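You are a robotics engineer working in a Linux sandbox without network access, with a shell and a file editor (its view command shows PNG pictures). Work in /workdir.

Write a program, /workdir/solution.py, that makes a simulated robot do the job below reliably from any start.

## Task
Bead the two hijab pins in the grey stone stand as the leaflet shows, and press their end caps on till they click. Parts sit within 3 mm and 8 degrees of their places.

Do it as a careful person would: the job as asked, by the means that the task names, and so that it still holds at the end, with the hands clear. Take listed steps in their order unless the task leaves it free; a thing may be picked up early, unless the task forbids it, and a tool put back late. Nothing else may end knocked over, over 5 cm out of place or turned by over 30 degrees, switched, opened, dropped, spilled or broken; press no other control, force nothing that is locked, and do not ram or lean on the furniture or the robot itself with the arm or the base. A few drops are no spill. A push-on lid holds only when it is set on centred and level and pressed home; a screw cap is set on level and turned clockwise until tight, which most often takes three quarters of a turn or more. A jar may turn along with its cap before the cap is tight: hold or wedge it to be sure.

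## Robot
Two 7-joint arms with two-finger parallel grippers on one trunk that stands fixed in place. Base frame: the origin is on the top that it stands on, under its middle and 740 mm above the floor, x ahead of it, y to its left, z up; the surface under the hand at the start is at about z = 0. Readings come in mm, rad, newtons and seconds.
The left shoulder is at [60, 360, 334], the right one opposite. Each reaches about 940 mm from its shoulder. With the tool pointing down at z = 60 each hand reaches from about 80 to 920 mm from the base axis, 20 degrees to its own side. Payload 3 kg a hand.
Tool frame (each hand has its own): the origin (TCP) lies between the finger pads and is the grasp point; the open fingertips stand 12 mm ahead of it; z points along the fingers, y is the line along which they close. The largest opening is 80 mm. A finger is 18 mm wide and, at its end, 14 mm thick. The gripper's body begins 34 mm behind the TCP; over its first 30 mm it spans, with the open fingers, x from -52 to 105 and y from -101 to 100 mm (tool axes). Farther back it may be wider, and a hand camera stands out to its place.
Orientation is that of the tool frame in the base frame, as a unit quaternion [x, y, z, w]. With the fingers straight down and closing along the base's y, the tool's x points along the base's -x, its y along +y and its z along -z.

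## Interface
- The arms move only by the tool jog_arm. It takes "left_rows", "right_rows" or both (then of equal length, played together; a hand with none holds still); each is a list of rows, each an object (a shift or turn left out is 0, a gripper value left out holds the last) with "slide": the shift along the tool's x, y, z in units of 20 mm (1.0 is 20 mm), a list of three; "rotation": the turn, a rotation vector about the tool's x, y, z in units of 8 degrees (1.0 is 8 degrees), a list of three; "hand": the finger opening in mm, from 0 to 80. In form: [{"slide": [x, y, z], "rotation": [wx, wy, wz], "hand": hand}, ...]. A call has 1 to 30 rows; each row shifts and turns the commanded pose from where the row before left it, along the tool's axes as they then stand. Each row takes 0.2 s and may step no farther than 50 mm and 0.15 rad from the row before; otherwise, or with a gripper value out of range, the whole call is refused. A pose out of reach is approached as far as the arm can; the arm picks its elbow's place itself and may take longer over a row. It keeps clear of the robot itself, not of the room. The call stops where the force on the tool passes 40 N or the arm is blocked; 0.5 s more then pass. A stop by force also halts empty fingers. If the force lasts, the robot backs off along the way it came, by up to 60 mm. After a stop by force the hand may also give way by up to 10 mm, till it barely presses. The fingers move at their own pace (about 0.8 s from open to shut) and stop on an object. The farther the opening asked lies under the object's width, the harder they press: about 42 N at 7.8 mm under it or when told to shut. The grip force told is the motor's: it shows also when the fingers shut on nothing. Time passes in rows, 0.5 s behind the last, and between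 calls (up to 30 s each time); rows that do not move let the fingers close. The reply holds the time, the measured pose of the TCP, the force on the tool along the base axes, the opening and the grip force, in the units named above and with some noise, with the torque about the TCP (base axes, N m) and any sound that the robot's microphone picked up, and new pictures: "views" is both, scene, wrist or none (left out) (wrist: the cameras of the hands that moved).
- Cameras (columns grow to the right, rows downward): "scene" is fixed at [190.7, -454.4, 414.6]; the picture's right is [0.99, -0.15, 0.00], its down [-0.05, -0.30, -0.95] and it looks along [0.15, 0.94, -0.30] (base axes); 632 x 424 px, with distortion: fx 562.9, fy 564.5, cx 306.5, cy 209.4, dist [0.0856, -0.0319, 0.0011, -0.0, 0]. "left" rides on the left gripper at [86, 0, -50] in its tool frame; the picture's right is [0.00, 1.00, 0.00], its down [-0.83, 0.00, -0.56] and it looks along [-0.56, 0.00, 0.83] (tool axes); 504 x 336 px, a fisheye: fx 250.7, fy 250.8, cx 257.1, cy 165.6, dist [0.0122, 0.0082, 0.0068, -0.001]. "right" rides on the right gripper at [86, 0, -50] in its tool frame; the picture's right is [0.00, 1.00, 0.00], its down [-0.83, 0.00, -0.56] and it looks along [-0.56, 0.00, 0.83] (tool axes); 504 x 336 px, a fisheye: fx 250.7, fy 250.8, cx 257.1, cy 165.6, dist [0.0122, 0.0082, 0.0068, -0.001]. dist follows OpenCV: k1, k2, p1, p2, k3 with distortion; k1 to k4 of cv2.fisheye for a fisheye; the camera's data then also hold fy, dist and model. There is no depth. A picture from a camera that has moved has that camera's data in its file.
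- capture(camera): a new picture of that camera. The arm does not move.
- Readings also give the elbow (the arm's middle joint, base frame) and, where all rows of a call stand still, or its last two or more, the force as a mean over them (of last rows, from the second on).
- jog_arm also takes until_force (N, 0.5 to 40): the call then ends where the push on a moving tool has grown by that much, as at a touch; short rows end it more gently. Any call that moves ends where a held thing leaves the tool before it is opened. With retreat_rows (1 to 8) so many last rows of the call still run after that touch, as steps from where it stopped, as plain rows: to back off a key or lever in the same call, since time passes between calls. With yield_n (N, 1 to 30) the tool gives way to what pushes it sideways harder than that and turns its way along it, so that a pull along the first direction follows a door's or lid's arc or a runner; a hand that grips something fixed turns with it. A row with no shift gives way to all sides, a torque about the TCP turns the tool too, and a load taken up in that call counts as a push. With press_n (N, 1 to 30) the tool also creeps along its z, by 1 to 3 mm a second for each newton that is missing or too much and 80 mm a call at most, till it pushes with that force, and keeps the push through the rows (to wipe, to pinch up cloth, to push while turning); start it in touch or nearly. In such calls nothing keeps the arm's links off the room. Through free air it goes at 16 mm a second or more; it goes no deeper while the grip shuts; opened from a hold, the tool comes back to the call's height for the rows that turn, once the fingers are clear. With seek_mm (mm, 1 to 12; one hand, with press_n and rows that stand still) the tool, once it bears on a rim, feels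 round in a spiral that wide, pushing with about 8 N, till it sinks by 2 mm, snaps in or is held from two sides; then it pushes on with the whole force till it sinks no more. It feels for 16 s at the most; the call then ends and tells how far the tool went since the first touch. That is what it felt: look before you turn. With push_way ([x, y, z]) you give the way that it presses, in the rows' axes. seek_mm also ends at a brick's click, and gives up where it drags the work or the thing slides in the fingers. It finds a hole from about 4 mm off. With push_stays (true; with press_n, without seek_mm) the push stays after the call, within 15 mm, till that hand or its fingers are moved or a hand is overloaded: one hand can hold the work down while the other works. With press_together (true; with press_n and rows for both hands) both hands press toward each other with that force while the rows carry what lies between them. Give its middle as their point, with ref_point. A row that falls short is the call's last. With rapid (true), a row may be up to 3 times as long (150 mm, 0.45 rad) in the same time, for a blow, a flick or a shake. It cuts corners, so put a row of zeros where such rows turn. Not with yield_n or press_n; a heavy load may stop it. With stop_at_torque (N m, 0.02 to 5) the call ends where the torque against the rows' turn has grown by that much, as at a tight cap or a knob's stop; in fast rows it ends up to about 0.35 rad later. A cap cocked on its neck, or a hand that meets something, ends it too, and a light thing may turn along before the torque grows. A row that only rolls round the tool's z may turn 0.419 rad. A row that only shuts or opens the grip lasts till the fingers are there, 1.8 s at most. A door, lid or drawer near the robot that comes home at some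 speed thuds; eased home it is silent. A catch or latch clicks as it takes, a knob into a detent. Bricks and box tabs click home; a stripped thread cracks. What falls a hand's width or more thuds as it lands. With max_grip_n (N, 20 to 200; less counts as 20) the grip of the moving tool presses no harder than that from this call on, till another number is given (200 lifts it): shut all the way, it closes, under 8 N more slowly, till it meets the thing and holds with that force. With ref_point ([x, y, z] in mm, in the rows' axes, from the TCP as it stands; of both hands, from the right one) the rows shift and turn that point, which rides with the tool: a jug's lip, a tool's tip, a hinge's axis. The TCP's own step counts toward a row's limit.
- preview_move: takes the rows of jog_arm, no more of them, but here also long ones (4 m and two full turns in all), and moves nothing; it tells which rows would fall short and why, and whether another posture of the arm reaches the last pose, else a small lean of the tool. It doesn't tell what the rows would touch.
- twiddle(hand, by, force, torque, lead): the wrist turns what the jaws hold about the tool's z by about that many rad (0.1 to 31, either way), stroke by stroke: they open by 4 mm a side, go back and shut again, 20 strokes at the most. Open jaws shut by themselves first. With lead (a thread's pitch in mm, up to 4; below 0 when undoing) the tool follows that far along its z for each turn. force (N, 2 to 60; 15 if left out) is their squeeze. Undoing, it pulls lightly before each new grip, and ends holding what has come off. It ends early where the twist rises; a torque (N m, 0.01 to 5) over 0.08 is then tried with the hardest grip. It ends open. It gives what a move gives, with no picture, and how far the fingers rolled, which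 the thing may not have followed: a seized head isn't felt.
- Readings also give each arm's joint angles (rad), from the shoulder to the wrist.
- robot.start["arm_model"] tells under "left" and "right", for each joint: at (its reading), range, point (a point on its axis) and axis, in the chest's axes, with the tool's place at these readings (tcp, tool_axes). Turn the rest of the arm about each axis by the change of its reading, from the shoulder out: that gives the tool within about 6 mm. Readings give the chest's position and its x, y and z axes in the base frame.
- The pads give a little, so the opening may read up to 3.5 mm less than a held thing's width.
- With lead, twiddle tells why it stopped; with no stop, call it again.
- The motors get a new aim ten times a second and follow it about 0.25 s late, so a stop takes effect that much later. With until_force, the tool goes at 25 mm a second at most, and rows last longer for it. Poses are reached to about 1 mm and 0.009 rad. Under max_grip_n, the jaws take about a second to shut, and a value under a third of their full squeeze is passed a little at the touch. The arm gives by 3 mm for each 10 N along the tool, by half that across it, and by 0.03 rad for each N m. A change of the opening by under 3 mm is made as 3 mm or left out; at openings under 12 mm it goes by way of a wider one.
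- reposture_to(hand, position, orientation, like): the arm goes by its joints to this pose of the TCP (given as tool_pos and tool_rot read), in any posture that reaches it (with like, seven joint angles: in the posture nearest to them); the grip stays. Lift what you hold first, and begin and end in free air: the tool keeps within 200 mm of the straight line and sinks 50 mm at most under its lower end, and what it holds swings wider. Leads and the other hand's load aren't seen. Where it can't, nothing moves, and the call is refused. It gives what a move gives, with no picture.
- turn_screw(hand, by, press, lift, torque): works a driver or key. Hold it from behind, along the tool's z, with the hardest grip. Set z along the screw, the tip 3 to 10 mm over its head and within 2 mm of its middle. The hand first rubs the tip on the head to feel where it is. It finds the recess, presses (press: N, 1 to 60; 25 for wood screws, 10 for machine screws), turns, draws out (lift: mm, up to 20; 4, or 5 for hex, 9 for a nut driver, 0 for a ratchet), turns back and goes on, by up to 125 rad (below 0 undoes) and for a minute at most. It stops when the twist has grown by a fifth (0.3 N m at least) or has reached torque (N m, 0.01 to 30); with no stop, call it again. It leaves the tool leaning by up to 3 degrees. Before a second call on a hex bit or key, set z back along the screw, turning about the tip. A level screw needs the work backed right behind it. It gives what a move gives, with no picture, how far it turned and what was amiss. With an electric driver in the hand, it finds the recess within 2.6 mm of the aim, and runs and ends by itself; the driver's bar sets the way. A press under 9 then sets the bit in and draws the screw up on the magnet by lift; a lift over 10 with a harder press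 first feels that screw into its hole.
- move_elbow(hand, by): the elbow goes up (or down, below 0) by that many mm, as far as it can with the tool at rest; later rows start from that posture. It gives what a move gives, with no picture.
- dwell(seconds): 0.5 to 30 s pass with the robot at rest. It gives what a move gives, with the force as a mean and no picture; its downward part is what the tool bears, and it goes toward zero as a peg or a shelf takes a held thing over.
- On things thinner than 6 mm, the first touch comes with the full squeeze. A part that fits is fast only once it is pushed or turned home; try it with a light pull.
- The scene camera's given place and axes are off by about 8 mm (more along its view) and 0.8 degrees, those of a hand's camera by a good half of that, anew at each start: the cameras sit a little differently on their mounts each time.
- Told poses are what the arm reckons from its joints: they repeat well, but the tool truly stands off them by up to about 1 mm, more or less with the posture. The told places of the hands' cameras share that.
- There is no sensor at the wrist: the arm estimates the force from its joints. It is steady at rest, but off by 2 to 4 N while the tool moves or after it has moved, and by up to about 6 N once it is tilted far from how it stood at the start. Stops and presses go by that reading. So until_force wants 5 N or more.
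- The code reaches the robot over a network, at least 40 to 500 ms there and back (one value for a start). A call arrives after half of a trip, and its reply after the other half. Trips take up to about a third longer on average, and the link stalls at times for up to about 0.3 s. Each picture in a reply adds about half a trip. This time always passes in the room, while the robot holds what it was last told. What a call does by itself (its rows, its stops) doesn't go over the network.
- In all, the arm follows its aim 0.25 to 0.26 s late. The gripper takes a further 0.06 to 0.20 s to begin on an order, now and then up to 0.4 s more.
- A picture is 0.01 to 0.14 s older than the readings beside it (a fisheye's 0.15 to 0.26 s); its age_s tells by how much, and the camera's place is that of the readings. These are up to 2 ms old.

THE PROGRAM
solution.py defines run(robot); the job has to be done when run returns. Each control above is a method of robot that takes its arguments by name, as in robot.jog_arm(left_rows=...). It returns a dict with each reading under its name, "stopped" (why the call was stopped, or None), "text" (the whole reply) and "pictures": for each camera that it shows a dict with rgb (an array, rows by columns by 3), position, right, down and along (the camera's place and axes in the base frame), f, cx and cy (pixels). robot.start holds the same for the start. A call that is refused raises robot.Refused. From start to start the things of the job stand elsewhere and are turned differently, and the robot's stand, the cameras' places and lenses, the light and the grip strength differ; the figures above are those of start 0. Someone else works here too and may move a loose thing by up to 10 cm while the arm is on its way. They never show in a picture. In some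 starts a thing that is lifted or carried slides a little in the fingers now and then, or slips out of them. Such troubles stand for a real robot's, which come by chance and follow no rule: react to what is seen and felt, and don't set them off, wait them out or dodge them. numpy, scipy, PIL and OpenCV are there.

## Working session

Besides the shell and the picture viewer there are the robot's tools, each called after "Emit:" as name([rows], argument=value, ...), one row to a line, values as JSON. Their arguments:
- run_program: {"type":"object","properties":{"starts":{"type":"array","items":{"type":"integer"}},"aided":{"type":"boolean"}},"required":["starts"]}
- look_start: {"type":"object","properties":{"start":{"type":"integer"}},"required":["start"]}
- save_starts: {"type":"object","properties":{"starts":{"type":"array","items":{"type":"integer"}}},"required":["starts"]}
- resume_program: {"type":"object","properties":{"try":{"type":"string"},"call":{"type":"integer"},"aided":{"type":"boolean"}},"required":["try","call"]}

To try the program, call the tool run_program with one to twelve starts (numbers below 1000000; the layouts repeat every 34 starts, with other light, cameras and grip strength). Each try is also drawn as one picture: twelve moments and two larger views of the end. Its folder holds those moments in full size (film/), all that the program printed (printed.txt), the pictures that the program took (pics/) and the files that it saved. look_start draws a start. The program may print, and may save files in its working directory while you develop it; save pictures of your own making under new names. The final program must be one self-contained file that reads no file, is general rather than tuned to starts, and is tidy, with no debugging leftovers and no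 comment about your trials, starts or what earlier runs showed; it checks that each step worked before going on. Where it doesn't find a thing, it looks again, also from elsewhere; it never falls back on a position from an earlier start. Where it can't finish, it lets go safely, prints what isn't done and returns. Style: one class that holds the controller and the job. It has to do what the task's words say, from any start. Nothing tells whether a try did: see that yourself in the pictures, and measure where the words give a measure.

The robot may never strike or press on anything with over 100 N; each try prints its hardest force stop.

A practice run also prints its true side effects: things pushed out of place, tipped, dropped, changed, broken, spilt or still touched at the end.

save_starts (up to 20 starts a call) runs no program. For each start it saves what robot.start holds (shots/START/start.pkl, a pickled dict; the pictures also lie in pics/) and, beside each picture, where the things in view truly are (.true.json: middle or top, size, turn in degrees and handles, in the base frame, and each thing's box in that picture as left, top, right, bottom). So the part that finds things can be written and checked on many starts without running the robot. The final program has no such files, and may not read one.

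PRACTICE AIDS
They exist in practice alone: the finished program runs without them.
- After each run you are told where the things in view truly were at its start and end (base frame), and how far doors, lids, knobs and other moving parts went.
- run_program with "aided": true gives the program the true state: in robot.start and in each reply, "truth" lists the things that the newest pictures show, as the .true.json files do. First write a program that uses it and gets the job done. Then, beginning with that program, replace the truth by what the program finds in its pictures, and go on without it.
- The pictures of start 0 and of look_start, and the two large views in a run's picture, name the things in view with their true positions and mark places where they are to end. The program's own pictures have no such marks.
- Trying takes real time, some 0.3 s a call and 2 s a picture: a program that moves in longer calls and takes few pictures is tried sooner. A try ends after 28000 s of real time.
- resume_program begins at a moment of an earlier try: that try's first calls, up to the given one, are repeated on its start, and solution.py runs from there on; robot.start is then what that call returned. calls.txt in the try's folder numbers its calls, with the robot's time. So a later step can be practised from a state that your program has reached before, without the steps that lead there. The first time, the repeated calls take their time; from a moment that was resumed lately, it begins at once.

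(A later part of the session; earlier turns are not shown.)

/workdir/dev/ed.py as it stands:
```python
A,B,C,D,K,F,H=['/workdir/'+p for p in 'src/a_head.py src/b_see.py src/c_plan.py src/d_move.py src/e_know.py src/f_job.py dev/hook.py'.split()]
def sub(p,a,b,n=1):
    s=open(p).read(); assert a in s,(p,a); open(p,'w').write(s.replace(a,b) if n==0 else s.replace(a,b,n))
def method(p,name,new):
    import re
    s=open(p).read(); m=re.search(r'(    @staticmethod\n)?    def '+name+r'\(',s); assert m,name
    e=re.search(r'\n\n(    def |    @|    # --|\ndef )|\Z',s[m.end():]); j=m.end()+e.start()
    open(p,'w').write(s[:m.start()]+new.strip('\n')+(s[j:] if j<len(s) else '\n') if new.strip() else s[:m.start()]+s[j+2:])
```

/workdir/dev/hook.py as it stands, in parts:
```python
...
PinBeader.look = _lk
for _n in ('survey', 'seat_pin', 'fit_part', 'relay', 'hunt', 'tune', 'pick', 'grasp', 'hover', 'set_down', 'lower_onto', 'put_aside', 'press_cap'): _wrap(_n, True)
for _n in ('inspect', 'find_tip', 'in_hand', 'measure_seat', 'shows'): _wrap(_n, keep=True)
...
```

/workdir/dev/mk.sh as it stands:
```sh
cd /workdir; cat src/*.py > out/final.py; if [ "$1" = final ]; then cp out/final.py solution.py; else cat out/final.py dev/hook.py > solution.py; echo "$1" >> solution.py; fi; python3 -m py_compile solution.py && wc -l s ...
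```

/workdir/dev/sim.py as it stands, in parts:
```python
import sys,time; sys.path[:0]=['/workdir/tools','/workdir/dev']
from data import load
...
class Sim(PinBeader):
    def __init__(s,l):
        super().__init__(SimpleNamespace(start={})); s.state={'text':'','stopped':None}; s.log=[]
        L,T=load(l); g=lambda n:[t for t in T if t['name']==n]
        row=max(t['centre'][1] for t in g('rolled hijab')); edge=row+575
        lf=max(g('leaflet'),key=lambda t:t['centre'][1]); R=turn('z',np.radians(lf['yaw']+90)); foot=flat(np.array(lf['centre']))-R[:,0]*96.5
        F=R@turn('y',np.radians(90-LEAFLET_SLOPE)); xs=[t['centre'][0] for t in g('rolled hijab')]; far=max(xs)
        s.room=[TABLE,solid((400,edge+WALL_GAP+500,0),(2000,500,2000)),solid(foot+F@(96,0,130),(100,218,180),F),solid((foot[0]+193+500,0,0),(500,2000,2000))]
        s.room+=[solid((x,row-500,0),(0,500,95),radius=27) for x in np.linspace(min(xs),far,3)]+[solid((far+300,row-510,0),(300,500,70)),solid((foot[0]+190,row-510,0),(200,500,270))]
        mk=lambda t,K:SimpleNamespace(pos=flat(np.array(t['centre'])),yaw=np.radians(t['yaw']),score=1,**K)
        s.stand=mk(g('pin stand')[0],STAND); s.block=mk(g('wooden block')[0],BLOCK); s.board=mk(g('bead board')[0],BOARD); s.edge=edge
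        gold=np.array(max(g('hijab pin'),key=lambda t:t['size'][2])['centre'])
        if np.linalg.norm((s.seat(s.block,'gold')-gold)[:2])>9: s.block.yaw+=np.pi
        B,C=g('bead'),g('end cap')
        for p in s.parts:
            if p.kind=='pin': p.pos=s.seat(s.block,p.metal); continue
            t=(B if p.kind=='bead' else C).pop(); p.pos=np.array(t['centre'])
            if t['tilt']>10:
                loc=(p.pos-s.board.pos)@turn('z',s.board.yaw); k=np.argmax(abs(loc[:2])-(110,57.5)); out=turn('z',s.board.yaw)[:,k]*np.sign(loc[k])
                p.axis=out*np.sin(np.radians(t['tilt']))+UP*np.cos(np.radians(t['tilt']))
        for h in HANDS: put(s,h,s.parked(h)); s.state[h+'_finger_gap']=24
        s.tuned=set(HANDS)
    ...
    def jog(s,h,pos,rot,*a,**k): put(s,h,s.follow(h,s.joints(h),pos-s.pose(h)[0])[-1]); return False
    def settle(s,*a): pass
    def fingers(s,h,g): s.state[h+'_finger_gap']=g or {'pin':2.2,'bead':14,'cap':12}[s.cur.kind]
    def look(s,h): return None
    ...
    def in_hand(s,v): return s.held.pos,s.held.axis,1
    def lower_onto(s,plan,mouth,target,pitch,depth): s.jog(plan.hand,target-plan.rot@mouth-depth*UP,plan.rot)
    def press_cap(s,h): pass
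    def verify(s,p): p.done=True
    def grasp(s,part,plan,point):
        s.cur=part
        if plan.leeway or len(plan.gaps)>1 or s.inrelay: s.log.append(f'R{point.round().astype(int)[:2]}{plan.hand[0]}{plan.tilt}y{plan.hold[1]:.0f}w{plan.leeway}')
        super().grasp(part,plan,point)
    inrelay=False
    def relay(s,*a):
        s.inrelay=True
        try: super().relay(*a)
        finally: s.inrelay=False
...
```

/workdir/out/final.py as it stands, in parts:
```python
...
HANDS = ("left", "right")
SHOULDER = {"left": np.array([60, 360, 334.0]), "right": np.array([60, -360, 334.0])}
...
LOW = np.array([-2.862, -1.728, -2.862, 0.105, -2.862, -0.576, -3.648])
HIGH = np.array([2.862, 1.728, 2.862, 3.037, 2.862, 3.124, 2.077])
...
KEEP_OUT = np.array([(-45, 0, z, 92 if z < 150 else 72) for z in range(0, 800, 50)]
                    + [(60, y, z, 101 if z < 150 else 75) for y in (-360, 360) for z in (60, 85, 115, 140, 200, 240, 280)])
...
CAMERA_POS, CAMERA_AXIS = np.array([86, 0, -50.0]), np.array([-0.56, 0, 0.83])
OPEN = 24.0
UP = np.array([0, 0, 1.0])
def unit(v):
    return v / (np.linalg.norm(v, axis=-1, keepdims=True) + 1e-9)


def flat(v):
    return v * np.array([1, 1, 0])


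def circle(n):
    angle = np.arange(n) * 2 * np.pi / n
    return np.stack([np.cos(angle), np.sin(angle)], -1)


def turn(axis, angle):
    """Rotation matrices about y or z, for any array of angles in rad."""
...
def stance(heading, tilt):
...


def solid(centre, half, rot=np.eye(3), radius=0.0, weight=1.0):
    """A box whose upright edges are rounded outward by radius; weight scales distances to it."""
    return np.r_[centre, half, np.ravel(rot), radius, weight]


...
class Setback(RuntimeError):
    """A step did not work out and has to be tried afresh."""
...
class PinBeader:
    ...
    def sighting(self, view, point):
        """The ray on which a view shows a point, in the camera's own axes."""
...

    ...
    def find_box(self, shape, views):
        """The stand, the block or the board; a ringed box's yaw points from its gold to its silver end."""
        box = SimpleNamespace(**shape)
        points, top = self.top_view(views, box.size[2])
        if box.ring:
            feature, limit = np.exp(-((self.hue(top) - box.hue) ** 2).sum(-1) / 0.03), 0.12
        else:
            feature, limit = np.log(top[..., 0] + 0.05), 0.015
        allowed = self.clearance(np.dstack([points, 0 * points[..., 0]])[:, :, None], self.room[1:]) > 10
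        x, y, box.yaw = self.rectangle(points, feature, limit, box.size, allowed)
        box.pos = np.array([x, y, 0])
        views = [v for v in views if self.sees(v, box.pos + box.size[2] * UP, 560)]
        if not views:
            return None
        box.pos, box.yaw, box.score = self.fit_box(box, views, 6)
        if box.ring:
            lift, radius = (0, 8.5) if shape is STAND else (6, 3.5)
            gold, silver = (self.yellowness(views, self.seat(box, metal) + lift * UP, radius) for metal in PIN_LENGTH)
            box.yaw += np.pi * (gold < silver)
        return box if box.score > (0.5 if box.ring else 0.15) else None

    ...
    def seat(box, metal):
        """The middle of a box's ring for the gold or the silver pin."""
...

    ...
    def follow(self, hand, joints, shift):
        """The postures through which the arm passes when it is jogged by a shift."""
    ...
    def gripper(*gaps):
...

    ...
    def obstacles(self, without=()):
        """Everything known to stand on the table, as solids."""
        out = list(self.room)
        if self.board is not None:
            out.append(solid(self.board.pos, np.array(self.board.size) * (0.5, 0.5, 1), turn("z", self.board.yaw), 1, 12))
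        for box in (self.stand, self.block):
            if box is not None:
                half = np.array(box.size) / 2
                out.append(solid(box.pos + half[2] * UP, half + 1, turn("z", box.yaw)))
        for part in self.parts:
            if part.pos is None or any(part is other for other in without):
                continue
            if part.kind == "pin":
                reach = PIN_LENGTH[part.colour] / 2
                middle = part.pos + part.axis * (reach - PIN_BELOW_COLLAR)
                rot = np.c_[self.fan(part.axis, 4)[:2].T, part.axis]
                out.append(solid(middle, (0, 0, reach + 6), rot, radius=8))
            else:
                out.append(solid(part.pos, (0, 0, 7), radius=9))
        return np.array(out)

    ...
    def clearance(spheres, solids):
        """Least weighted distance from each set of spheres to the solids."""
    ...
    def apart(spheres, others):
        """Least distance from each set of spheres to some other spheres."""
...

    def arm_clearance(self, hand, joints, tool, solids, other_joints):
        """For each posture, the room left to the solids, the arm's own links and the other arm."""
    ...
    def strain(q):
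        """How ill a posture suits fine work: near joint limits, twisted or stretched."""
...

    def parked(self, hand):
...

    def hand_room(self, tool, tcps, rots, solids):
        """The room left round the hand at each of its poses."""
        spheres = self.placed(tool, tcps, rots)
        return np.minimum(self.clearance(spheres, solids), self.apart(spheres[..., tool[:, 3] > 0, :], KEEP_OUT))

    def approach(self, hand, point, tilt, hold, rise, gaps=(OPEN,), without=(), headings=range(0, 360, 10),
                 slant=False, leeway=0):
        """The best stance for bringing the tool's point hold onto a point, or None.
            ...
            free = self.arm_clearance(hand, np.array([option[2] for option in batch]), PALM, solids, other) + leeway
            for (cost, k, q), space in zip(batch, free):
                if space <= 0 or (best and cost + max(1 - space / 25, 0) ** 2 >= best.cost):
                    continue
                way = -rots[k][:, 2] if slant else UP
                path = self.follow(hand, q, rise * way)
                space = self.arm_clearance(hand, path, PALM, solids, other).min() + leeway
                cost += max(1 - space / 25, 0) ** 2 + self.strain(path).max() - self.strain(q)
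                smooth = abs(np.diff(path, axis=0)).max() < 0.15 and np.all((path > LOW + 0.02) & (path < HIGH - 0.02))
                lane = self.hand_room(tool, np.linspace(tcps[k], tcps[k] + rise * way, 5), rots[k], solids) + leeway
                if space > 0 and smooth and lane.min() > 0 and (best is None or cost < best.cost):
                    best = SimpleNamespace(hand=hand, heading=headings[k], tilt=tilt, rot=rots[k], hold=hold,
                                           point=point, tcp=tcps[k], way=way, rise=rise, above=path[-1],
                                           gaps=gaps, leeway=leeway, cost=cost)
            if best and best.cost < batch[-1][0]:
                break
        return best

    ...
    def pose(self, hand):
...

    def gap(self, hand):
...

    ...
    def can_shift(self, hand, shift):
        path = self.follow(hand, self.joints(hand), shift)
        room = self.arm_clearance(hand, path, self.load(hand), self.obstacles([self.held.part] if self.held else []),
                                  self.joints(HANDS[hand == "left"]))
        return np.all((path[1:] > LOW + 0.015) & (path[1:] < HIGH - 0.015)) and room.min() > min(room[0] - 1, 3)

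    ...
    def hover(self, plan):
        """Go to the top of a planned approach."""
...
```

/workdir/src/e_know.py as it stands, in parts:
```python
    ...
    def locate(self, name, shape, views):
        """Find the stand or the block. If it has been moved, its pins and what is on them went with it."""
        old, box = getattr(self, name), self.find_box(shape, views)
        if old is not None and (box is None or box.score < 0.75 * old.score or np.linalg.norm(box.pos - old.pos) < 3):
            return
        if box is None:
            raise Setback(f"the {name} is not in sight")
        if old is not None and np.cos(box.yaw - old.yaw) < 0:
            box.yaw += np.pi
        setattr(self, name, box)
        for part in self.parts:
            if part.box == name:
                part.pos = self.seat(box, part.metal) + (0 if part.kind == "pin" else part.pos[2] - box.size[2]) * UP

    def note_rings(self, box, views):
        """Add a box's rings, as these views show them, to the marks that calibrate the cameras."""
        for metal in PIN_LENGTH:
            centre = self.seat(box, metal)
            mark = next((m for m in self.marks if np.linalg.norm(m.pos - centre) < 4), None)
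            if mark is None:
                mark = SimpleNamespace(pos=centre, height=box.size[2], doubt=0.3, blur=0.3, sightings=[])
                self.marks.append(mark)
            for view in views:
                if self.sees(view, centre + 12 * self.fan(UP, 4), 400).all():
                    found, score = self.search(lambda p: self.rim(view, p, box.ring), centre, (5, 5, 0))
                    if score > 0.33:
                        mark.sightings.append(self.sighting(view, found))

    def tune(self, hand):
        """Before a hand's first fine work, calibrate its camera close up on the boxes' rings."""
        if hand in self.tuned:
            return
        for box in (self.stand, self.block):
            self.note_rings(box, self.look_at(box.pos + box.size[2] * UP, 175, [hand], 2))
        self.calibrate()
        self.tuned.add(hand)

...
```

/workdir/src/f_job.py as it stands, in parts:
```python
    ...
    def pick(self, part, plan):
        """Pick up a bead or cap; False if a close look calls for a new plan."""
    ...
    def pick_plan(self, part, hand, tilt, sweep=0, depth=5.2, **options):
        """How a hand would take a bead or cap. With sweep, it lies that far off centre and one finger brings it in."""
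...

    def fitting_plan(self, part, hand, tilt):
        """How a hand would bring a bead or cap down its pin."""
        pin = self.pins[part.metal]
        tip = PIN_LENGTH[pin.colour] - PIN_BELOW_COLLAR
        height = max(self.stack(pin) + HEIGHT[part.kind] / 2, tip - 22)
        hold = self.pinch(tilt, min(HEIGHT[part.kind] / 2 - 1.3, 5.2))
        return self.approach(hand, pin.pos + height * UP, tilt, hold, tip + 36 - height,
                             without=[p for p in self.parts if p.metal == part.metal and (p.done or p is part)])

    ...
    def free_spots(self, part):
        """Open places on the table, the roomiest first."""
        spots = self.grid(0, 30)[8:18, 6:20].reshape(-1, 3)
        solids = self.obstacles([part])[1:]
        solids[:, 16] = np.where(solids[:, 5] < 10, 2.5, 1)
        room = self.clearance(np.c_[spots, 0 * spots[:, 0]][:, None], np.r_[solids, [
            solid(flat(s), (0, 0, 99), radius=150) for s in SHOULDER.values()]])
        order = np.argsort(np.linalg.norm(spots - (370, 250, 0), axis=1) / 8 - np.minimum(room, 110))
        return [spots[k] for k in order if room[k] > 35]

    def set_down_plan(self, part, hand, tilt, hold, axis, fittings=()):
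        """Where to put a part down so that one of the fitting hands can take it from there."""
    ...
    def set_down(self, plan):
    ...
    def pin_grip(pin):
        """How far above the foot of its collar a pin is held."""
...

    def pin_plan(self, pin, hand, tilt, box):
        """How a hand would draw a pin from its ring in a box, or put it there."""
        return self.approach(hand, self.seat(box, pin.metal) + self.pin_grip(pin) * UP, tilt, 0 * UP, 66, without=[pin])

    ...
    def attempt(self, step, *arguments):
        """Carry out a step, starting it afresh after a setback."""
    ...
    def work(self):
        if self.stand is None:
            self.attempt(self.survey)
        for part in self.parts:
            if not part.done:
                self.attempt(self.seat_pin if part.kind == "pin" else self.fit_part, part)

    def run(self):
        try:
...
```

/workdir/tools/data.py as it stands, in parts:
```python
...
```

```bash
cd /workdir; cp -r src out/src_ctx5a; cat > /tmp/e3.py <<'EOF'
import sys; sys.path.insert(0,'/workdir/dev')
from ed import *
# boxes carry their own ring marks and the place where they belong
sub(B,'box = SimpleNamespace(**shape)\n','box = SimpleNamespace(**shape, marks={}, aside=0 * UP)\n')
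sub(K,'''            mark = next((m for m in self.marks if np.linalg.norm(m.pos - centre) < 4), None)
            if mark is None:
                mark = SimpleNamespace(pos=centre, height=box.size[2], doubt=0.3, blur=0.3, sightings=[])
                self.marks.append(mark)
''','''            if metal not in box.marks:
                box.marks[metal] = SimpleNamespace(pos=centre, height=box.size[2], doubt=0.3, blur=0.3, sightings=[])
                self.marks.append(box.marks[metal])
''')
sub(K,'                        mark.sightings.append(self.sighting(view, found))\n\n    def tune','                        box.marks[metal].sightings.append(self.sighting(view, found))\n\n    def tune')
sub(K,'''        if old is not None and np.cos(box.yaw - old.yaw) < 0:
            box.yaw += np.pi
        setattr(self, name, box)
        for part in self.parts:
''','''        if old is not None:
            box.yaw += np.pi * (np.cos(box.yaw - old.yaw) < 0)
            box.aside = old.aside
        setattr(self, name, box)
        self.shift_box(name, 0 * UP)

    def shift_box(self, name, shift):
        """Note that the stand or the block is shifted, and its pins and what is on them with it."""
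        box = getattr(self, name)
        box.pos, box.aside = box.pos + shift, box.aside + shift
        for part in self.parts:
''')
sub(K,'"""Find the stand or the block. If it has been moved, its pins and what is on them went with it."""','"""Find the stand or the block, or notice that it has been moved."""')
sub(C,'''            if box is not None:
                half''','''            if box is not None and not any(box is other for other in without):
                half''')
sub(C,'''    def hand_room(self''','''    @staticmethod
    def within_limits(path):
        return np.all((path > LOW + 0.015) & (path < HIGH - 0.015))

    def hand_room(self''')
sub(C,'np.all((path > LOW + 0.02) & (path < HIGH - 0.02))','self.within_limits(path)')
sub(D,'np.all((path[1:] > LOW + 0.015) & (path[1:] < HIGH - 0.015))','self.within_limits(path[1:])')
sub(C,'point=point, tcp=tcps[k], way=way, rise=rise, above=path[-1],','point=point, tcp=tcps[k], way=way, rise=rise, below=q, above=path[-1],')
sub(C,'''    @staticmethod
    def pinch''','''    def snug_approach(self, *arguments, **options):
        """An approach with the usual margins or else, at a higher cost, a tight one."""
        plan = self.approach(*arguments, **options)
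        if plan is None and (plan := self.approach(*arguments, headings=range(0, 360, 5), leeway=3, **options)):
            plan.cost += 3
        return plan

    @staticmethod
    def pinch''')
s=open(C).read(); open(C,'w').write(s.rstrip('\n')+'\n\n')
sub(F,'return self.approach(hand, pin.pos + height * UP, tilt, hold, tip + 36 - height,\n                             without','return self.snug_approach(hand, pin.pos + height * UP, tilt, hold, tip + 36 - height,\n                                  without')
sub(F,'return self.approach(hand, self.seat(box, pin.metal) + self.pin_grip(pin) * UP, tilt, 0 * UP, 66, without=[pin])','point = self.seat(box, pin.metal) + self.pin_grip(pin) * UP\n        return self.snug_approach(hand, point, tilt, 0 * UP, 66, without=[pin])')
sub(F,'''        room = self.clearance(np.c_[spots, 0 * spots[:, 0]][:, None], np.r_[solids, [
            solid(flat(s), (0, 0, 99), radius=150) for s in SHOULDER.values()]])
''','''        taken = [solid(flat(s), (0, 0, 99), radius=150) for s in SHOULDER.values()]
        taken += [solid(box.pos - box.aside, (0, 0, 50), radius=60) for box in (self.stand, self.block) if box.aside.any()]
        room = self.clearance(np.c_[spots, 0 * spots[:, 0]][:, None], np.r_[solids, taken])
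''')
method(F,'relay','''
    def relay_plan(self, part, fittings):
        """How to take a part, if need be in a tight way, and where to stand it up; None if no hand gets at it."""
        headings = np.arange(0, 360, 5)
        lean = np.degrees(np.arctan2(part.axis[1], part.axis[0]))
        square = headings[abs((headings - lean + 90) % 180 - 90) < 18] if part.axis[2] < 0.95 else headings[::2]
        sweeps = (-30.5, -15, 15, 30.5)
        for offsets, options in (((0,), dict(headings=square)), ((0,), dict(headings=square, depth=3)),
                                 ((0,), dict(headings=headings, leeway=2)), (sweeps, {}),
                                 ((0, *sweeps), dict(headings=headings, leeway=5))):
            picks = []
            for hand, tilt, sweep in product(HANDS, (-29, -22, -10, 0, 10, 20, 27, 33, 39, 45, 52), offsets):
                plan = self.pick_plan(part, hand, tilt, sweep, **options)
                if plan:
                    held = part.axis @ plan.rot
                    plan.later = min(range(-20, 51, 5), key=lambda t: abs(t - 20) / 4000 - (stance(0, t) @ held)[2])
                    plan.axis = stance(0, plan.later) @ held
                    plan.cost += 12 * (1 - plan.axis[2]) + abs(tilt - 20) / 50
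                    picks.append(plan)
            for plan in sorted(picks, key=lambda plan: plan.cost):
                plan.put = self.set_down_plan(part, plan.hand, plan.later, plan.hold * (1, 0, 1), plan.axis, fittings)
                if plan.put:
                    return plan
        return None

    def relay(self, part, fittings):
        """Carry a part that lies askew, or out of the fitting hand's reach, to an open place and stand it up."""
        plan = self.make_way(lambda: self.relay_plan(part, fittings), part)
        if self.pick(part, plan):
            self.held.tilt = plan.later
            self.set_down(plan.put)
            self.put_back()

    def slide_plan(self, name, shift):
        """How a hand would take the stand or the block across its width and slide it over the table, or None."""
        box = getattr(self, name)
        solids = self.obstacles([box, *(part for part in self.parts if part.box == name)])
        rot, half = turn("z", box.yaw), np.array(box.size) / 2
        foot = np.clip(np.c_[70 * circle(40), np.zeros(40)], -half, half) @ rot.T + box.pos
        swept = np.concatenate([np.c_[foot + shift * k / 10 + 3 * UP, np.full(40, k / 4)] for k in range(1, 11)])
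        if min(self.clearance(swept, solids[1:]), self.apart(swept, KEEP_OUT)) < 0:
            return None
        plans = []
        for hand, tilt, end in product(HANDS, (0, 25, -25, 45, -45, 60), (0, -1, 1)):
            point = box.pos + rot @ (end * (half[0] - 12), 0, box.size[2] - 14)
            plan = self.approach(hand, point, tilt, 0 * UP, 40, (WIDE,), slant=True,
                                 headings=np.degrees(box.yaw) + np.array([0, 180]))
            if plan:
                path = self.follow(hand, plan.below, shift)
                path = np.r_[path, self.follow(hand, path[-1], plan.rise * plan.way)]
                room = self.arm_clearance(hand, path, self.gripper(WIDE), solids, self.parked(HANDS[hand == "left"]))
                if room.min() > 2 and self.within_limits(path):
                    plan.cost += self.strain(path).max() + 0.5 * abs(end)
                    plans.append(plan)
        return min(plans, key=lambda plan: plan.cost, default=None)

    def slide(self, name, plan, shift):
        """Slide the stand or the block gently over the table."""
        hand, box = plan.hand, getattr(self, name)
        self.hover(plan)
        try:
            self.fingers(hand, WIDE)
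            met = self.jog(hand, plan.tcp, plan.rot, 5, touch=7)
            if not met:
                self.fingers(hand, 0)
            if met or abs(self.gap(hand) - box.size[1]) > 5:
                self.barred.append(plan)
                raise Setback(f"the fingers did not close rightly on the {name}")
            start = self.pose(hand)[0]
            try:
                self.jog(hand, start + shift + UP, plan.rot, 5, touch=20)
            finally:
                box.marks = {}
                self.shift_box(name, flat(self.pose(hand)[0] - start))
        finally:
            self.fingers(hand, WIDE)
            self.jog(hand, self.pose(hand)[0] + plan.rise * plan.way, plan.rot, 15, slack=30)

    def make_way(self, planner, part):
        """What a planner finds for getting at a part, if need be after sliding the block or the stand aside."""
        def helps(name, shift):
            self.shift_box(name, shift)
            found = planner()
            self.shift_box(name, -shift)
            return found

        plan = planner()
        for name in () if plan else ("block", "stand"):
            box = getattr(self, name)
            away = unit(flat(box.pos - part.pos))
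            shifts = [reach * turn("z", angle) @ away for reach in (45, 75, 110, 150) for angle in (0, 0.5, -0.5, 1, -1, 1.5, -1.5)]
            for shift in shifts if helps(name, 5000 * away) else ():
                slide = self.slide_plan(name, shift)
                if slide and helps(name, shift):
                    self.slide(name, slide, shift)
                    plan = planner()
                    break
            if plan:
                break
        if plan is None:
            self.barred.clear()
            raise Setback(f"no hand can get at the {part.name}")
        return plan

    def put_back(self):
        """Return the stand or the block to its place if it was slid aside."""
        for name in ("stand", "block"):
            box = getattr(self, name)
            if np.linalg.norm(box.aside) > 10 and (plan := self.slide_plan(name, -box.aside)):
                self.slide(name, plan, -box.aside)
''')
sub(F,'if box.aside.any()]','\n                  if np.linalg.norm(box.aside) > 10]'); sub(F,'(self.stand, self.block) \n','(self.stand, self.block)\n')
sub(A,'OPEN = 24.0','OPEN, WIDE = 24.0, 78.0')
sub(F,'''                self.attempt(self.seat_pin if part.kind == "pin" else self.fit_part, part)
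''','''                self.attempt(self.seat_pin if part.kind == "pin" else self.fit_part, part)
        self.attempt(self.put_back)
''')
sub(H,"'put_aside', 'press_cap')","'put_aside', 'press_cap', 'slide')")
sub('/workdir/dev/sim.py','score=1,**K','score=1,marks={},aside=0*UP,**K')
sub('/workdir/dev/sim.py',"    inrelay=False\n","""    inrelay=False
    def slide(s,name,plan,shift):
        s.log.append(f'S{name}{shift.round()[:2]}{plan.hand[0]}{plan.tilt}'); s.cur=SimpleNamespace(kind=name); super().slide(name,plan,shift)
""")
sub('/workdir/dev/sim.py',"'cap':12}","'cap':12,'stand':55,'block':60}")
EOF
python3 /tmp/e3.py; sh dev/mk.sh; export OMP_NUM_THREADS=1; (timeout 500 python3 dev/sim.py 14 28 & timeout 500 python3 dev/sim.py 19 26; wait)
```

```text
1641 solution.py
14 23 4.9/13 Sstand[ 40. -21.]l45 R[160 386]l52y30w5 Sstand[-40.  22.]l45
28 24 4.5/15 Sblock[ 29. -35.]r0 R[137 272]r45y30w0 Sblock[-28.  35.]r0
19 51 9.3/25 R[321 395]l20y0w0 Sstand[ 31. -33.]l45 R[155 440]l52y0w2 Sstand[-30.  34.]l45 Sstand[  9. -44.]l60 R[167 369]r-29y30w5 Sstand[-7. 45.]l60
26 65 9.0/20 R[135 503]l27y-30w5
```

```bash
cd /workdir; cat > /tmp/e4.py <<'EOF'
import sys; sys.path.insert(0,'/workdir/dev')
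from ed import *
method(F,'make_way','''
    def make_way(self, planner, part):
        """What a planner finds for getting at a part, after sliding the block or the stand aside if that helps."""
        def leeway(name, shift):
            self.shift_box(name, shift)
            found = planner()
            self.shift_box(name, -shift)
            return found.leeway if found else np.inf

        plan = planner()
        needed, best = plan.leeway if plan else np.inf, None
        for name in ("block", "stand") if needed > 2 else ():
            away = unit(flat(getattr(self, name).pos - part.pos))
            least = leeway(name, 5000 * away)
            for reach, angle in product((50, 80, 115, 150), (0, 0.5, -0.5, 1, -1, 1.5, -1.5)):
                shift = reach * turn("z", angle) @ away
                if needed > least and (slide := self.slide_plan(name, shift)) and (left := leeway(name, shift)) < needed:
                    needed, best = left, (name, slide, shift)
        if best:
            self.slide(*best)
            plan = planner()
        if plan is None:
            self.barred.clear()
            raise Setback(f"no hand can get at the {part.name}")
        return plan
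''')
sub(F,'''((0,), dict(headings=headings, leeway=2)), (sweeps, {}),
''','''((0,), dict(headings=headings, leeway=2)), (sweeps, dict(headings=headings)),
                                 (sweeps, dict(headings=headings, leeway=2)),
''')
EOF
python3 /tmp/e4.py; sh dev/mk.sh; export OMP_NUM_THREADS=1; (timeout 500 python3 dev/sim.py 14 28 22 & timeout 500 python3 dev/sim.py 19 26; wait)
```

```text
1641 solution.py
14 27 4.9/13 Sstand[ 44. -23.]l45 R[160 386]l52y30w2 Sstand[-44.  24.]l45
28 34 3.8/14 Sblock[ 32. -39.]r0 R[137 272]l52y-15w0 Sblock[-31.  39.]r0
19 78 10.0/25 R[321 395]l20y0w0 Sstand[ 34. -36.]l45 R[155 440]l52y0w2 Sstand[-34.  37.]l45 Sstand[  22. -113.]l60 R[167 369]l52y30w0 Sstand[-20. 115.]l60
22 75 10.1/24 R[181 502]l27y-30w2
26 141 8.3/19 R[135 503]l20y-30w2 Setback: no clear way for the left arm. Setback: the silver cap has to be taken another way.
```

Emit:
run_program(starts=[14,19,28,26,22,6,27,29,30,32], aided=true)

```text
start 14: the program ran to its end; ended at 827 s after 508 calls; force stops 0; side effects: none; picture: runs/028_start14/film.png
truly, at the start (base frame, mm): pin stand middle [286.0, 320.0, 26.0], turned 51.0 degrees; hijab pin middle [327.0, 175.0, 55.0], turned -82.0 degrees; bead middle [560.0, 452.0, 5.0], turned 86.0 degrees; bead middle [555.0, 129.0, 10.0], turned -95.0 degrees; bead middle [396.0, 426.0, 5.0], turned 12.0 degrees; bead middle [379.0, 274.0, 5.0], turned -72.0 degrees; hijab pin middle [375.0, 182.0, 50.0], turned -82.0 degrees; bead middle [370.0, 391.0, 5.0], turned -98.0 degrees; bead middle [349.0, 104.0, 5.0], turned 48.0 degrees; bead middle [400.0, 328.0, 5.0], turned 131.0 degrees; end cap middle [160.0, 386.0, 7.0], turned 7.0 degrees; end cap middle [412.0, 377.0, 7.0],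 turned -83.0 degrees; rolled hijab middle [437.0, 0.0, 46.0], turned -115.0 degrees; leaflet middle [700.0, 320.0, 133.0], turned -89.0 degrees; bead board middle [502.0, 219.0, 3.0], turned -92.0 degrees; rolled hijab middle [437.0, -80.0, 46.0], turned 44.0 degrees
truly, at the end (base frame, mm): pin stand middle [285.0, 319.0, 26.0], turned 52.0 degrees; hijab pin middle [268.0, 296.0, 57.0], turned 140.0 degrees; bead middle [268.0, 296.0, 66.0], turned -121.0 degrees; bead middle [268.0, 296.0, 96.0], turned -45.0 degrees; bead middle [267.0, 297.0, 86.0], turned -74.0 degrees; bead middle [267.0, 296.0, 76.0], turned -143.0 degrees; bead middle [303.0, 340.0, 66.0], turned -107.0 degrees; bead middle [303.0, 340.0, 76.0], turned 54.0 degrees; bead middle [302.0, 341.0, 86.0], turned -177.0 degrees; end cap middle [268.0, 296.0, 109.0], turned -22.0 degrees; end cap middle [302.0, 340.0, 99.0], turned -70.0 degrees; rolled hijab middle [357.0, -80.0, 46.0], turned -23.0 degrees; rolled hijab middle [277.0, -80.0, 46.0], turned -90.0 degrees; rolled hijab middle [437.0, -80.0, 46.0], turned 44.0 degrees; bamboo organiser middle [336.0, -270.0, 32.0], turned -90.0 degrees; rolled hijab middle [357.0, 0.0, 46.0], turned 178.0 degrees
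Setback: no hand can get at the gold cap.
Setback: no hand can get at the gold cap.
Both pins are beaded and capped.
cpu 83

start 19: the program ran to its end; ended at 1008 s after 603 calls; force stops 0; side effects: none; picture: runs/028_start19/film.png
truly, at the start (base frame, mm): pin stand middle [253.0, 336.0, 26.0], turned 172.0 degrees; hijab pin middle [216.0, 118.0, 55.0], turned -53.0 degrees; bead middle [155.0, 440.0, 5.0], turned -14.0 degrees; bead middle [321.0, 395.0, 5.0], turned 4.0 degrees; bead middle [388.0, 470.0, 5.0], turned -17.0 degrees; bead middle [463.0, 309.0, 10.0], turned -122.0 degrees; hijab pin middle [254.0, 147.0, 50.0], turned -53.0 degrees; bead middle [511.0, 183.0, 5.0], turned 76.0 degrees; bead middle [363.0, 406.0, 5.0], turned -33.0 degrees; bead middle [512.0, 233.0, 5.0], turned 65.0 degrees; end cap middle [167.0, 369.0, 7.0], turned -56.0 degrees; end cap middle [411.0, 405.0, 7.0], turned -68.0 degrees; rolled hijab middle [387.0, -50.0, 46.0], turned -115.0 degrees; leaflet middle [640.0, 260.0, 133.0], turned -88.0 degrees; rolled hijab middle [387.0, -130.0, 46.0], turned 44.0 degrees; bead board middle [423.0, 201.0, 3.0], turned -85.0 degrees
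truly, at the end (base frame, mm): pin stand middle [252.0, 337.0, 26.0], turned 172.0 degrees; bead middle [280.0, 333.0, 66.0], turned 20.0 degrees; bead middle [280.0, 333.0, 76.0], turned 4.0 degrees; bead middle [281.0, 334.0, 86.0], turned 121.0 degrees; bead middle [280.0, 333.0, 96.0], turned -132.0 degrees; hijab pin middle [225.0, 341.0, 52.0], turned -110.0 degrees; bead middle [224.0, 341.0, 66.0], turned -119.0 degrees; bead middle [225.0, 341.0, 76.0], turned 28.0 degrees; bead middle [224.0, 341.0, 86.0], turned -156.0 degrees; end cap middle [280.0, 333.0, 109.0], turned 172.0 degrees; end cap middle [225.0, 341.0, 99.0], turned 69.0 degrees; rolled hijab middle [307.0, -130.0, 46.0], turned -23.0 degrees; rolled hijab middle [387.0, -130.0, 46.0], turned 44.0 degrees; rolled hijab middle [227.0, -130.0, 46.0], turned -90.0 degrees; rolled hijab middle [307.0, -50.0, 46.0], turned 178.0 degrees; rolled hijab middle [387.0, -50.0, 46.0], turned -115.0 degrees
Setback: the silver cap slipped from the fingers.
Setback: the silver cap slipped from the fingers.
Both pins are beaded and capped.
cpu 117

start 28: the program ran to its end; ended at 744 s after 461 calls; force stops 0; side effects: none; picture: runs/028_start28/film.png
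truly, at the start (base frame, mm): pin stand middle [309.0, 33.0, 26.0], turned 176.0 degrees; hijab pin middle [186.0, 183.0, 55.0], turned -89.0 degrees; bead middle [264.0, 320.0, 5.0], turned -125.0 degrees; bead middle [286.0, 432.0, 5.0], turned -60.0 degrees; bead middle [510.0, 194.0, 5.0], turned 6.0 degrees; bead middle [323.0, 283.0, 5.0], turned 18.0 degrees; hijab pin middle [234.0, 183.0, 50.0], turned -89.0 degrees; bead middle [314.0, 180.0, 5.0], turned 134.0 degrees; bead middle [447.0, 105.0, 5.0], turned 76.0 degrees; bead middle [353.0, 469.0, 5.0], turned -61.0 degrees; end cap middle [137.0, 272.0, 7.0], turned 147.0 degrees; end cap middle [237.0, 383.0, 7.0], turned 25.0 degrees; leaflet middle [638.0, 244.0, 133.0], turned -88.0 degrees; rolled hijab middle [387.0, -50.0, 46.0], turned -115.0 degrees; bead board middle [437.0, 240.0, 3.0], turned -90.0 degrees; rolled hijab middle [387.0, -130.0, 46.0], turned 44.0 degrees
truly, at the end (base frame, mm): pin stand middle [309.0, 33.0, 26.0], turned 176.0 degrees; hijab pin middle [337.0, 31.0, 57.0], turned 96.0 degrees; bead middle [337.0, 31.0, 66.0], turned -108.0 degrees; bead middle [337.0, 31.0, 96.0], turned -30.0 degrees; bead middle [337.0, 31.0, 86.0], turned -113.0 degrees; bead middle [337.0, 31.0, 76.0], turned -173.0 degrees; hijab pin middle [281.0, 35.0, 52.0], turned -14.0 degrees; bead middle [281.0, 36.0, 66.0], turned -129.0 degrees; bead middle [281.0, 36.0, 76.0], turned 155.0 degrees; bead middle [281.0, 36.0, 86.0], turned 177.0 degrees; end cap middle [337.0, 31.0, 109.0], turned -27.0 degrees; end cap middle [281.0, 35.0, 99.0], turned 165.0 degrees; rolled hijab middle [307.0, -130.0, 46.0], turned -23.0 degrees; rolled hijab middle [387.0, -130.0, 46.0], turned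 44.0 degrees; rolled hijab middle [227.0, -130.0, 46.0], turned -90.0 degrees; rolled hijab middle [307.0, -50.0, 46.0], turned 178.0 degrees
Both pins are beaded and capped.
cpu 59

start 26: the program ran to its end; ended at 671 s after 517 calls; force stops 0; side effects: none; picture: runs/028_start26/film.png
truly, at the start (base frame, mm): pin stand middle [232.0, 430.0, 26.0], turned -155.0 degrees; hijab pin middle [223.0, 331.0, 55.0], turned -100.0 degrees; bead middle [386.0, 480.0, 5.0], turned 21.0 degrees; bead middle [414.0, 145.0, 5.0], turned -98.0 degrees; bead middle [509.0, 186.0, 5.0], turned 25.0 degrees; bead middle [473.0, 150.0, 5.0], turned 136.0 degrees; hijab pin middle [270.0, 323.0, 50.0], turned -100.0 degrees; bead middle [514.0, 316.0, 5.0], turned 145.0 degrees; bead middle [344.0, 236.0, 5.0], turned -142.0 degrees; bead middle [327.0, 439.0, 5.0], turned -88.0 degrees; end cap middle [135.0, 503.0, 7.0], turned -85.0 degrees; end cap middle [286.0, 531.0, 7.0], turned 109.0 degrees; long divider middle [494.0, -95.0, 35.0], turned -90.0 degrees; rolled hijab middle [387.0, 50.0, 46.0], turned -115.0 degrees; rolled hijab middle [387.0, -30.0, 46.0], turned 44.0 degrees; long divider middle [459.0, -95.0, 35.0], turned -90.0 degrees
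truly, at the end (base frame, mm): pin stand middle [232.0, 430.0, 26.0], turned -155.0 degrees; hijab pin middle [257.0, 442.0, 57.0], turned -156.0 degrees; bead middle [257.0, 442.0, 66.0], turned 41.0 degrees; bead middle [257.0, 442.0, 76.0], turned 172.0 degrees; bead middle [258.0, 442.0, 86.0], turned -158.0 degrees; bead middle [258.0, 442.0, 96.0], turned 58.0 degrees; hijab pin middle [207.0, 418.0, 52.0], turned -85.0 degrees; bead middle [207.0, 418.0, 66.0], turned -54.0 degrees; bead middle [206.0, 418.0, 76.0], turned -165.0 degrees; bead middle [206.0, 418.0, 86.0], turned -127.0 degrees; end cap middle [257.0, 442.0, 109.0], turned -106.0 degrees; end cap middle [207.0, 418.0, 99.0], turned 92.0 degrees; rolled hijab middle [307.0, -30.0, 46.0], turned -23.0 degrees; bamboo organiser middle [286.0, -220.0, 32.0], turned -90.0 degrees; rolled hijab middle [387.0, -30.0, 46.0], turned 44.0 degrees; long divider middle [459.0, -95.0, 35.0], turned -90.0 degrees
Setback: the block is not in sight.
Both pins are beaded and capped.
cpu 109

start 22: the program ran to its end; ended at 747 s after 532 calls; force stops 0; side effects: none; picture: runs/028_start22/film.png
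truly, at the start (base frame, mm): pin stand middle [259.0, 395.0, 26.0], turned 131.0 degrees; hijab pin middle [223.0, 276.0, 55.0], turned -128.0 degrees; bead middle [469.0, 135.0, 10.0], turned 138.0 degrees; bead middle [477.0, 261.0, 10.0], turned -158.0 degrees; bead middle [440.0, 398.0, 5.0], turned -86.0 degrees; bead middle [326.0, 255.0, 5.0], turned -168.0 degrees; hijab pin middle [261.0, 246.0, 50.0], turned -128.0 degrees; bead middle [412.0, 337.0, 5.0], turned 111.0 degrees; bead middle [378.0, 411.0, 5.0], turned -17.0 degrees; bead middle [534.0, 415.0, 5.0], turned 106.0 degrees; end cap middle [181.0, 502.0, 7.0], turned 8.0 degrees; end cap middle [390.0, 461.0, 7.0], turned 24.0 degrees; rolled hijab middle [437.0, 0.0, 46.0], turned -115.0 degrees; rolled hijab middle [437.0, -80.0, 46.0], turned 44.0 degrees; wooden block middle [242.0, 261.0, 25.0], turned -38.0 degrees; rolled hijab middle [357.0, 0.0, 46.0], turned 178.0 degrees
truly, at the end (base frame, mm): pin stand middle [259.0, 395.0, 26.0], turned 131.0 degrees; hijab pin middle [278.0, 373.0, 57.0], turned -91.0 degrees; bead middle [278.0, 373.0, 66.0], turned 67.0 degrees; bead middle [278.0, 374.0, 76.0], turned -158.0 degrees; bead middle [278.0, 374.0, 86.0], turned -78.0 degrees; bead middle [278.0, 373.0, 96.0], turned 174.0 degrees; hijab pin middle [241.0, 416.0, 52.0], turned -26.0 degrees; bead middle [241.0, 416.0, 66.0], turned 176.0 degrees; bead middle [241.0, 417.0, 76.0], turned 2.0 degrees; bead middle [241.0, 416.0, 86.0], turned 6.0 degrees; end cap middle [278.0, 373.0, 109.0], turned 82.0 degrees; end cap middle [241.0, 416.0, 99.0], turned 65.0 degrees; rolled hijab middle [357.0, -80.0, 46.0], turned -23.0 degrees; rolled hijab middle [277.0, -80.0, 46.0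], turned -90.0 degrees; rolled hijab middle [437.0, -80.0, 46.0], turned 44.0 degrees; bamboo organiser middle [336.0, -270.0, 32.0], turned -90.0 degrees
Setback: the left arm did not get through.
Setback: the left arm did not get through.
Setback: the left arm did not get through.
Setback: the left arm did not get through.
Setback: the left arm did not get through.
Setback: the left hand fell short of its aim.
Both pins are beaded and capped.
cpu 96

start 6: the program ran to its end; ended at 539 s after 422 calls; force stops 0; side effects: none; picture: runs/028_start6/film.png
truly, at the start (base frame, mm): pin stand middle [225.0, 424.0, 26.0], turned 128.0 degrees; hijab pin middle [265.0, 274.0, 55.0], turned -113.0 degrees; bead middle [465.0, 366.0, 10.0], turned 97.0 degrees; bead middle [502.0, 295.0, 10.0], turned 59.0 degrees; bead middle [450.0, 567.0, 5.0], turned 106.0 degrees; bead middle [322.0, 343.0, 5.0], turned 96.0 degrees; hijab pin middle [309.0, 256.0, 50.0], turned -113.0 degrees; bead middle [411.0, 192.0, 5.0], turned 24.0 degrees; bead middle [503.0, 429.0, 10.0], turned -138.0 degrees; bead middle [225.0, 569.0, 5.0], turned -100.0 degrees; end cap middle [315.0, 440.0, 7.0], turned 113.0 degrees; end cap middle [396.0, 476.0, 7.0], turned -63.0 degrees; rolled hijab middle [437.0, 100.0, 46.0], turned -115.0 degrees; rolled hijab middle [437.0, 20.0, 46.0], turned 44.0 degrees; rolled hijab middle [357.0, 100.0, 46.0], turned 178.0 degrees; rolled hijab middle [357.0, 20.0, 46.0], turned -23.0 degrees
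truly, at the end (base frame, mm): pin stand middle [225.0, 424.0, 26.0], turned 128.0 degrees; hijab pin middle [242.0, 402.0, 57.0], turned 6.0 degrees; bead middle [243.0, 402.0, 66.0], turned 85.0 degrees; bead middle [242.0, 403.0, 76.0], turned 160.0 degrees; bead middle [242.0, 402.0, 86.0], turned 121.0 degrees; bead middle [243.0, 403.0, 96.0], turned 75.0 degrees; hijab pin middle [208.0, 446.0, 52.0], turned -34.0 degrees; bead middle [208.0, 446.0, 66.0], turned 36.0 degrees; bead middle [208.0, 446.0, 76.0], turned 179.0 degrees; bead middle [209.0, 446.0, 86.0], turned -61.0 degrees; end cap middle [242.0, 402.0, 109.0], turned 133.0 degrees; end cap middle [208.0, 446.0, 99.0], turned -32.0 degrees; bamboo organiser middle [336.0, -170.0, 32.0], turned -90.0 degrees; rolled hijab middle [357.0, 20.0, 46.0], turned -23.0 degrees; rolled hijab middle [277.0, 20.0, 46.0], turned -90.0 degrees; rolled hijab middle [437.0, 20.0, 46.0], turned 44.0 degrees
Both pins are beaded and capped.
cpu 87

start 27: the program ran to its end; ended at 620 s after 473 calls; force stops 0; side effects: none; picture: runs/028_start27/film.png
truly, at the start (base frame, mm): pin stand middle [263.0, 320.0, 26.0], turned -152.0 degrees; hijab pin middle [242.0, 183.0, 55.0], turned -72.0 degrees; bead middle [489.0, 394.0, 10.0], turned 172.0 degrees; bead middle [510.0, 256.0, 5.0], turned 172.0 degrees; bead middle [509.0, 333.0, 5.0], turned 35.0 degrees; bead middle [463.0, 144.0, 5.0], turned -124.0 degrees; hijab pin middle [287.0, 198.0, 50.0], turned -72.0 degrees; bead middle [510.0, 120.0, 5.0], turned -38.0 degrees; bead middle [333.0, 395.0, 5.0], turned -103.0 degrees; bead middle [285.0, 92.0, 5.0], turned -60.0 degrees; end cap middle [294.0, 444.0, 7.0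], turned -135.0 degrees; end cap middle [440.0, 511.0, 7.0], turned -62.0 degrees; rolled hijab middle [387.0, 0.0, 46.0], turned -115.0 degrees; rolled hijab middle [387.0, -80.0, 46.0], turned 44.0 degrees; rolled hijab middle [307.0, 0.0, 46.0], turned 178.0 degrees; long divider middle [494.0, -145.0, 35.0], turned -90.0 degrees
truly, at the end (base frame, mm): pin stand middle [263.0, 320.0, 26.0], turned -152.0 degrees; hijab pin middle [289.0, 333.0, 57.0], turned -38.0 degrees; bead middle [289.0, 333.0, 66.0], turned -138.0 degrees; bead middle [289.0, 333.0, 76.0], turned -71.0 degrees; bead middle [288.0, 333.0, 86.0], turned 156.0 degrees; bead middle [289.0, 333.0, 96.0], turned -155.0 degrees; hijab pin middle [238.0, 307.0, 52.0], turned -95.0 degrees; bead middle [238.0, 307.0, 66.0], turned 61.0 degrees; bead middle [239.0, 307.0, 76.0], turned 177.0 degrees; bead middle [238.0, 307.0, 86.0], turned 107.0 degrees; end cap middle [289.0, 333.0, 109.0], turned -166.0 degrees; end cap middle [238.0, 307.0, 99.0], turned -32.0 degrees; rolled hijab middle [307.0, -80.0, 46.0], turned -23.0 degrees; rolled hijab middle [387.0, -80.0, 46.0], turned 44.0 degrees; rolled hijab middle [227.0, -80.0, 46.0], turned -90.0 degrees; long divider middle [459.0, -145.0, 35.0], turned -90.0 degrees
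Setback: the green bead slipped from the fingers.
Both pins are beaded and capped.
cpu 62

start 29: the program ran to its end; ended at 538 s after 458 calls; force stops 0; side effects: none; picture: runs/028_start29/film.png
truly, at the start (base frame, mm): pin stand middle [345.0, 380.0, 26.0], turned 118.0 degrees; hijab pin middle [242.0, 200.0, 55.0], turned -93.0 degrees; bead middle [562.0, 247.0, 5.0], turned 27.0 degrees; bead middle [372.0, 117.0, 5.0], turned 107.0 degrees; bead middle [472.0, 426.0, 5.0], turned 8.0 degrees; bead middle [504.0, 126.0, 10.0], turned 80.0 degrees; hijab pin middle [290.0, 198.0, 50.0], turned -93.0 degrees; bead middle [439.0, 299.0, 10.0], turned -91.0 degrees; bead middle [459.0, 61.0, 5.0], turned -12.0 degrees; bead middle [522.0, 412.0, 5.0], turned 85.0 degrees; end cap middle [210.0, 323.0, 7.0], turned -45.0 degrees; end cap middle [507.0, 467.0, 7.0], turned -79.0 degrees; bead board middle [478.0, 220.0, 3.0], turned -94.0 degrees; wooden block middle [266.0, 199.0, 25.0], turned -3.0 degrees; rolled hijab middle [437.0, -50.0, 46.0], turned -115.0 degrees; leaflet middle [690.0, 245.0, 133.0], turned -92.0 degrees
truly, at the end (base frame, mm): pin stand middle [345.0, 380.0, 26.0], turned 118.0 degrees; hijab pin middle [358.0, 355.0, 57.0], turned -43.0 degrees; bead middle [358.0, 355.0, 66.0], turned 89.0 degrees; bead middle [358.0, 355.0, 96.0], turned 147.0 degrees; bead middle [359.0, 356.0, 86.0], turned 19.0 degrees; bead middle [358.0, 355.0, 76.0], turned 46.0 degrees; hijab pin middle [332.0, 404.0, 52.0], turned 27.0 degrees; bead middle [332.0, 405.0, 66.0], turned -44.0 degrees; bead middle [331.0, 405.0, 76.0], turned 29.0 degrees; bead middle [332.0, 404.0, 86.0], turned 124.0 degrees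; end cap middle [358.0, 355.0, 109.0], turned -44.0 degrees; end cap middle [332.0, 404.0, 99.0], turned 71.0 degrees; rolled hijab middle [357.0, -130.0, 46.0], turned -23.0 degrees; rolled hijab middle [277.0, -130.0, 46.0], turned -90.0 degrees; rolled hijab middle [437.0, -130.0, 46.0], turned 44.0 degrees; rolled hijab middle [357.0, -50.0, 46.0], turned 178.0 degrees
Both pins are beaded and capped.
cpu 38

start 30: the program ran to its end; ended at 546 s after 448 calls; force stops 0; side effects: none; picture: runs/028_start30/film.png
truly, at the start (base frame, mm): pin stand middle [241.0, 264.0, 26.0], turned 26.0 degrees; hijab pin middle [259.0, 131.0, 55.0], turned -88.0 degrees; bead middle [454.0, 250.0, 10.0], turned -111.0 degrees; bead middle [349.0, 70.0, 5.0], turned -57.0 degrees; bead middle [359.0, 374.0, 10.0], turned 26.0 degrees; bead middle [387.0, 140.0, 5.0], turned -92.0 degrees; hijab pin middle [307.0, 132.0, 50.0], turned -88.0 degrees; bead middle [286.0, 49.0, 5.0], turned 88.0 degrees; bead middle [95.0, 225.0, 5.0], turned -150.0 degrees; bead middle [475.0, 122.0, 5.0], turned -37.0 degrees; end cap middle [293.0, 461.0, 7.0], turned -75.0 degrees; end cap middle [317.0, 410.0, 7.0], turned -55.0 degrees; bead board middle [408.0, 340.0, 3.0], turned -92.0 degrees; leaflet middle [616.0, 213.0, 133.0], turned -91.0 degrees; rolled hijab middle [387.0, -50.0, 46.0], turned -115.0 degrees; rolled hijab middle [307.0, -50.0, 46.0], turned 178.0 degrees
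truly, at the end (base frame, mm): pin stand middle [241.0, 264.0, 26.0], turned 26.0 degrees; hijab pin middle [215.0, 252.0, 57.0], turned 120.0 degrees; bead middle [215.0, 252.0, 66.0], turned 24.0 degrees; bead middle [216.0, 251.0, 96.0], turned 14.0 degrees; bead middle [215.0, 251.0, 86.0], turned 137.0 degrees; bead middle [215.0, 251.0, 76.0], turned -141.0 degrees; hijab pin middle [266.0, 277.0, 52.0], turned -86.0 degrees; bead middle [266.0, 276.0, 66.0], turned -129.0 degrees; bead middle [266.0, 276.0, 76.0], turned -52.0 degrees; bead middle [267.0, 276.0, 86.0], turned -180.0 degrees; end cap middle [215.0, 252.0, 109.0], turned 5.0 degrees; end cap middle [266.0, 277.0, 99.0], turned -86.0 degrees; rolled hijab middle [307.0, -130.0, 46.0], turned -23.0 degrees; rolled hijab middle [387.0, -130.0, 46.0], turned 44.0 degrees; rolled hijab middle [227.0, -130.0, 46.0], turned -90.0 degrees; rolled hijab middle [307.0, -50.0, 46.0], turned 178.0 degrees
Both pins are beaded and capped.
cpu 51

start 32: the program ran to its end; ended at 613 s after 440 calls; force stops 0; side effects: none; picture: runs/028_start32/film.png
truly, at the start (base frame, mm): pin stand middle [286.0, 94.0, 26.0], turned -171.0 degrees; hijab pin middle [248.0, 213.0, 55.0], turned -77.0 degrees; bead middle [426.0, 485.0, 5.0], turned -150.0 degrees; bead middle [343.0, 323.0, 5.0], turned -41.0 degrees; bead middle [473.0, 337.0, 10.0], turned -176.0 degrees; bead middle [508.0, 186.0, 10.0], turned 32.0 degrees; hijab pin middle [295.0, 224.0, 50.0], turned -77.0 degrees; bead middle [374.0, 429.0, 5.0], turned 13.0 degrees; bead middle [464.0, 466.0, 5.0], turned 46.0 degrees; bead middle [548.0, 210.0, 10.0], turned 53.0 degrees; end cap middle [327.0, 452.0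, 7.0], turned 50.0 degrees; end cap middle [289.0, 379.0, 7.0], turned -34.0 degrees; rolled hijab middle [437.0, 0.0, 46.0], turned -115.0 degrees; rolled hijab middle [437.0, -80.0, 46.0], turned 44.0 degrees; leaflet middle [690.0, 274.0, 133.0], turned -90.0 degrees; rolled hijab middle [357.0, 0.0, 46.0], turned 178.0 degrees
truly, at the end (base frame, mm): pin stand middle [286.0, 94.0, 26.0], turned -171.0 degrees; hijab pin middle [313.0, 99.0, 57.0], turned 142.0 degrees; bead middle [313.0, 98.0, 66.0], turned -139.0 degrees; bead middle [313.0, 99.0, 76.0], turned -38.0 degrees; bead middle [313.0, 98.0, 86.0], turned 175.0 degrees; bead middle [313.0, 98.0, 96.0], turned 102.0 degrees; hijab pin middle [258.0, 90.0, 52.0], turned 0.0 degrees; bead middle [258.0, 90.0, 66.0], turned -116.0 degrees; bead middle [257.0, 90.0, 76.0], turned -86.0 degrees; bead middle [258.0, 90.0, 86.0], turned 21.0 degrees; end cap middle [313.0, 99.0, 109.0], turned 0.0 degrees; end cap middle [258.0, 90.0, 99.0], turned 167.0 degrees; rolled hijab middle [357.0, -80.0, 46.0], turned -23.0 degrees; rolled hijab middle [277.0, -80.0, 46.0], turned -90.0 degrees; rolled hijab middle [437.0, -80.0, 46.0], turned 44.0 degrees; bamboo organiser middle [336.0, -270.0, 32.0], turned -90.0 degrees
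Setback: the left arm did not get through.
Setback: the left arm did not get through.
Setback: the left arm did not get through.
Both pins are beaded and capped.
cpu 46
```

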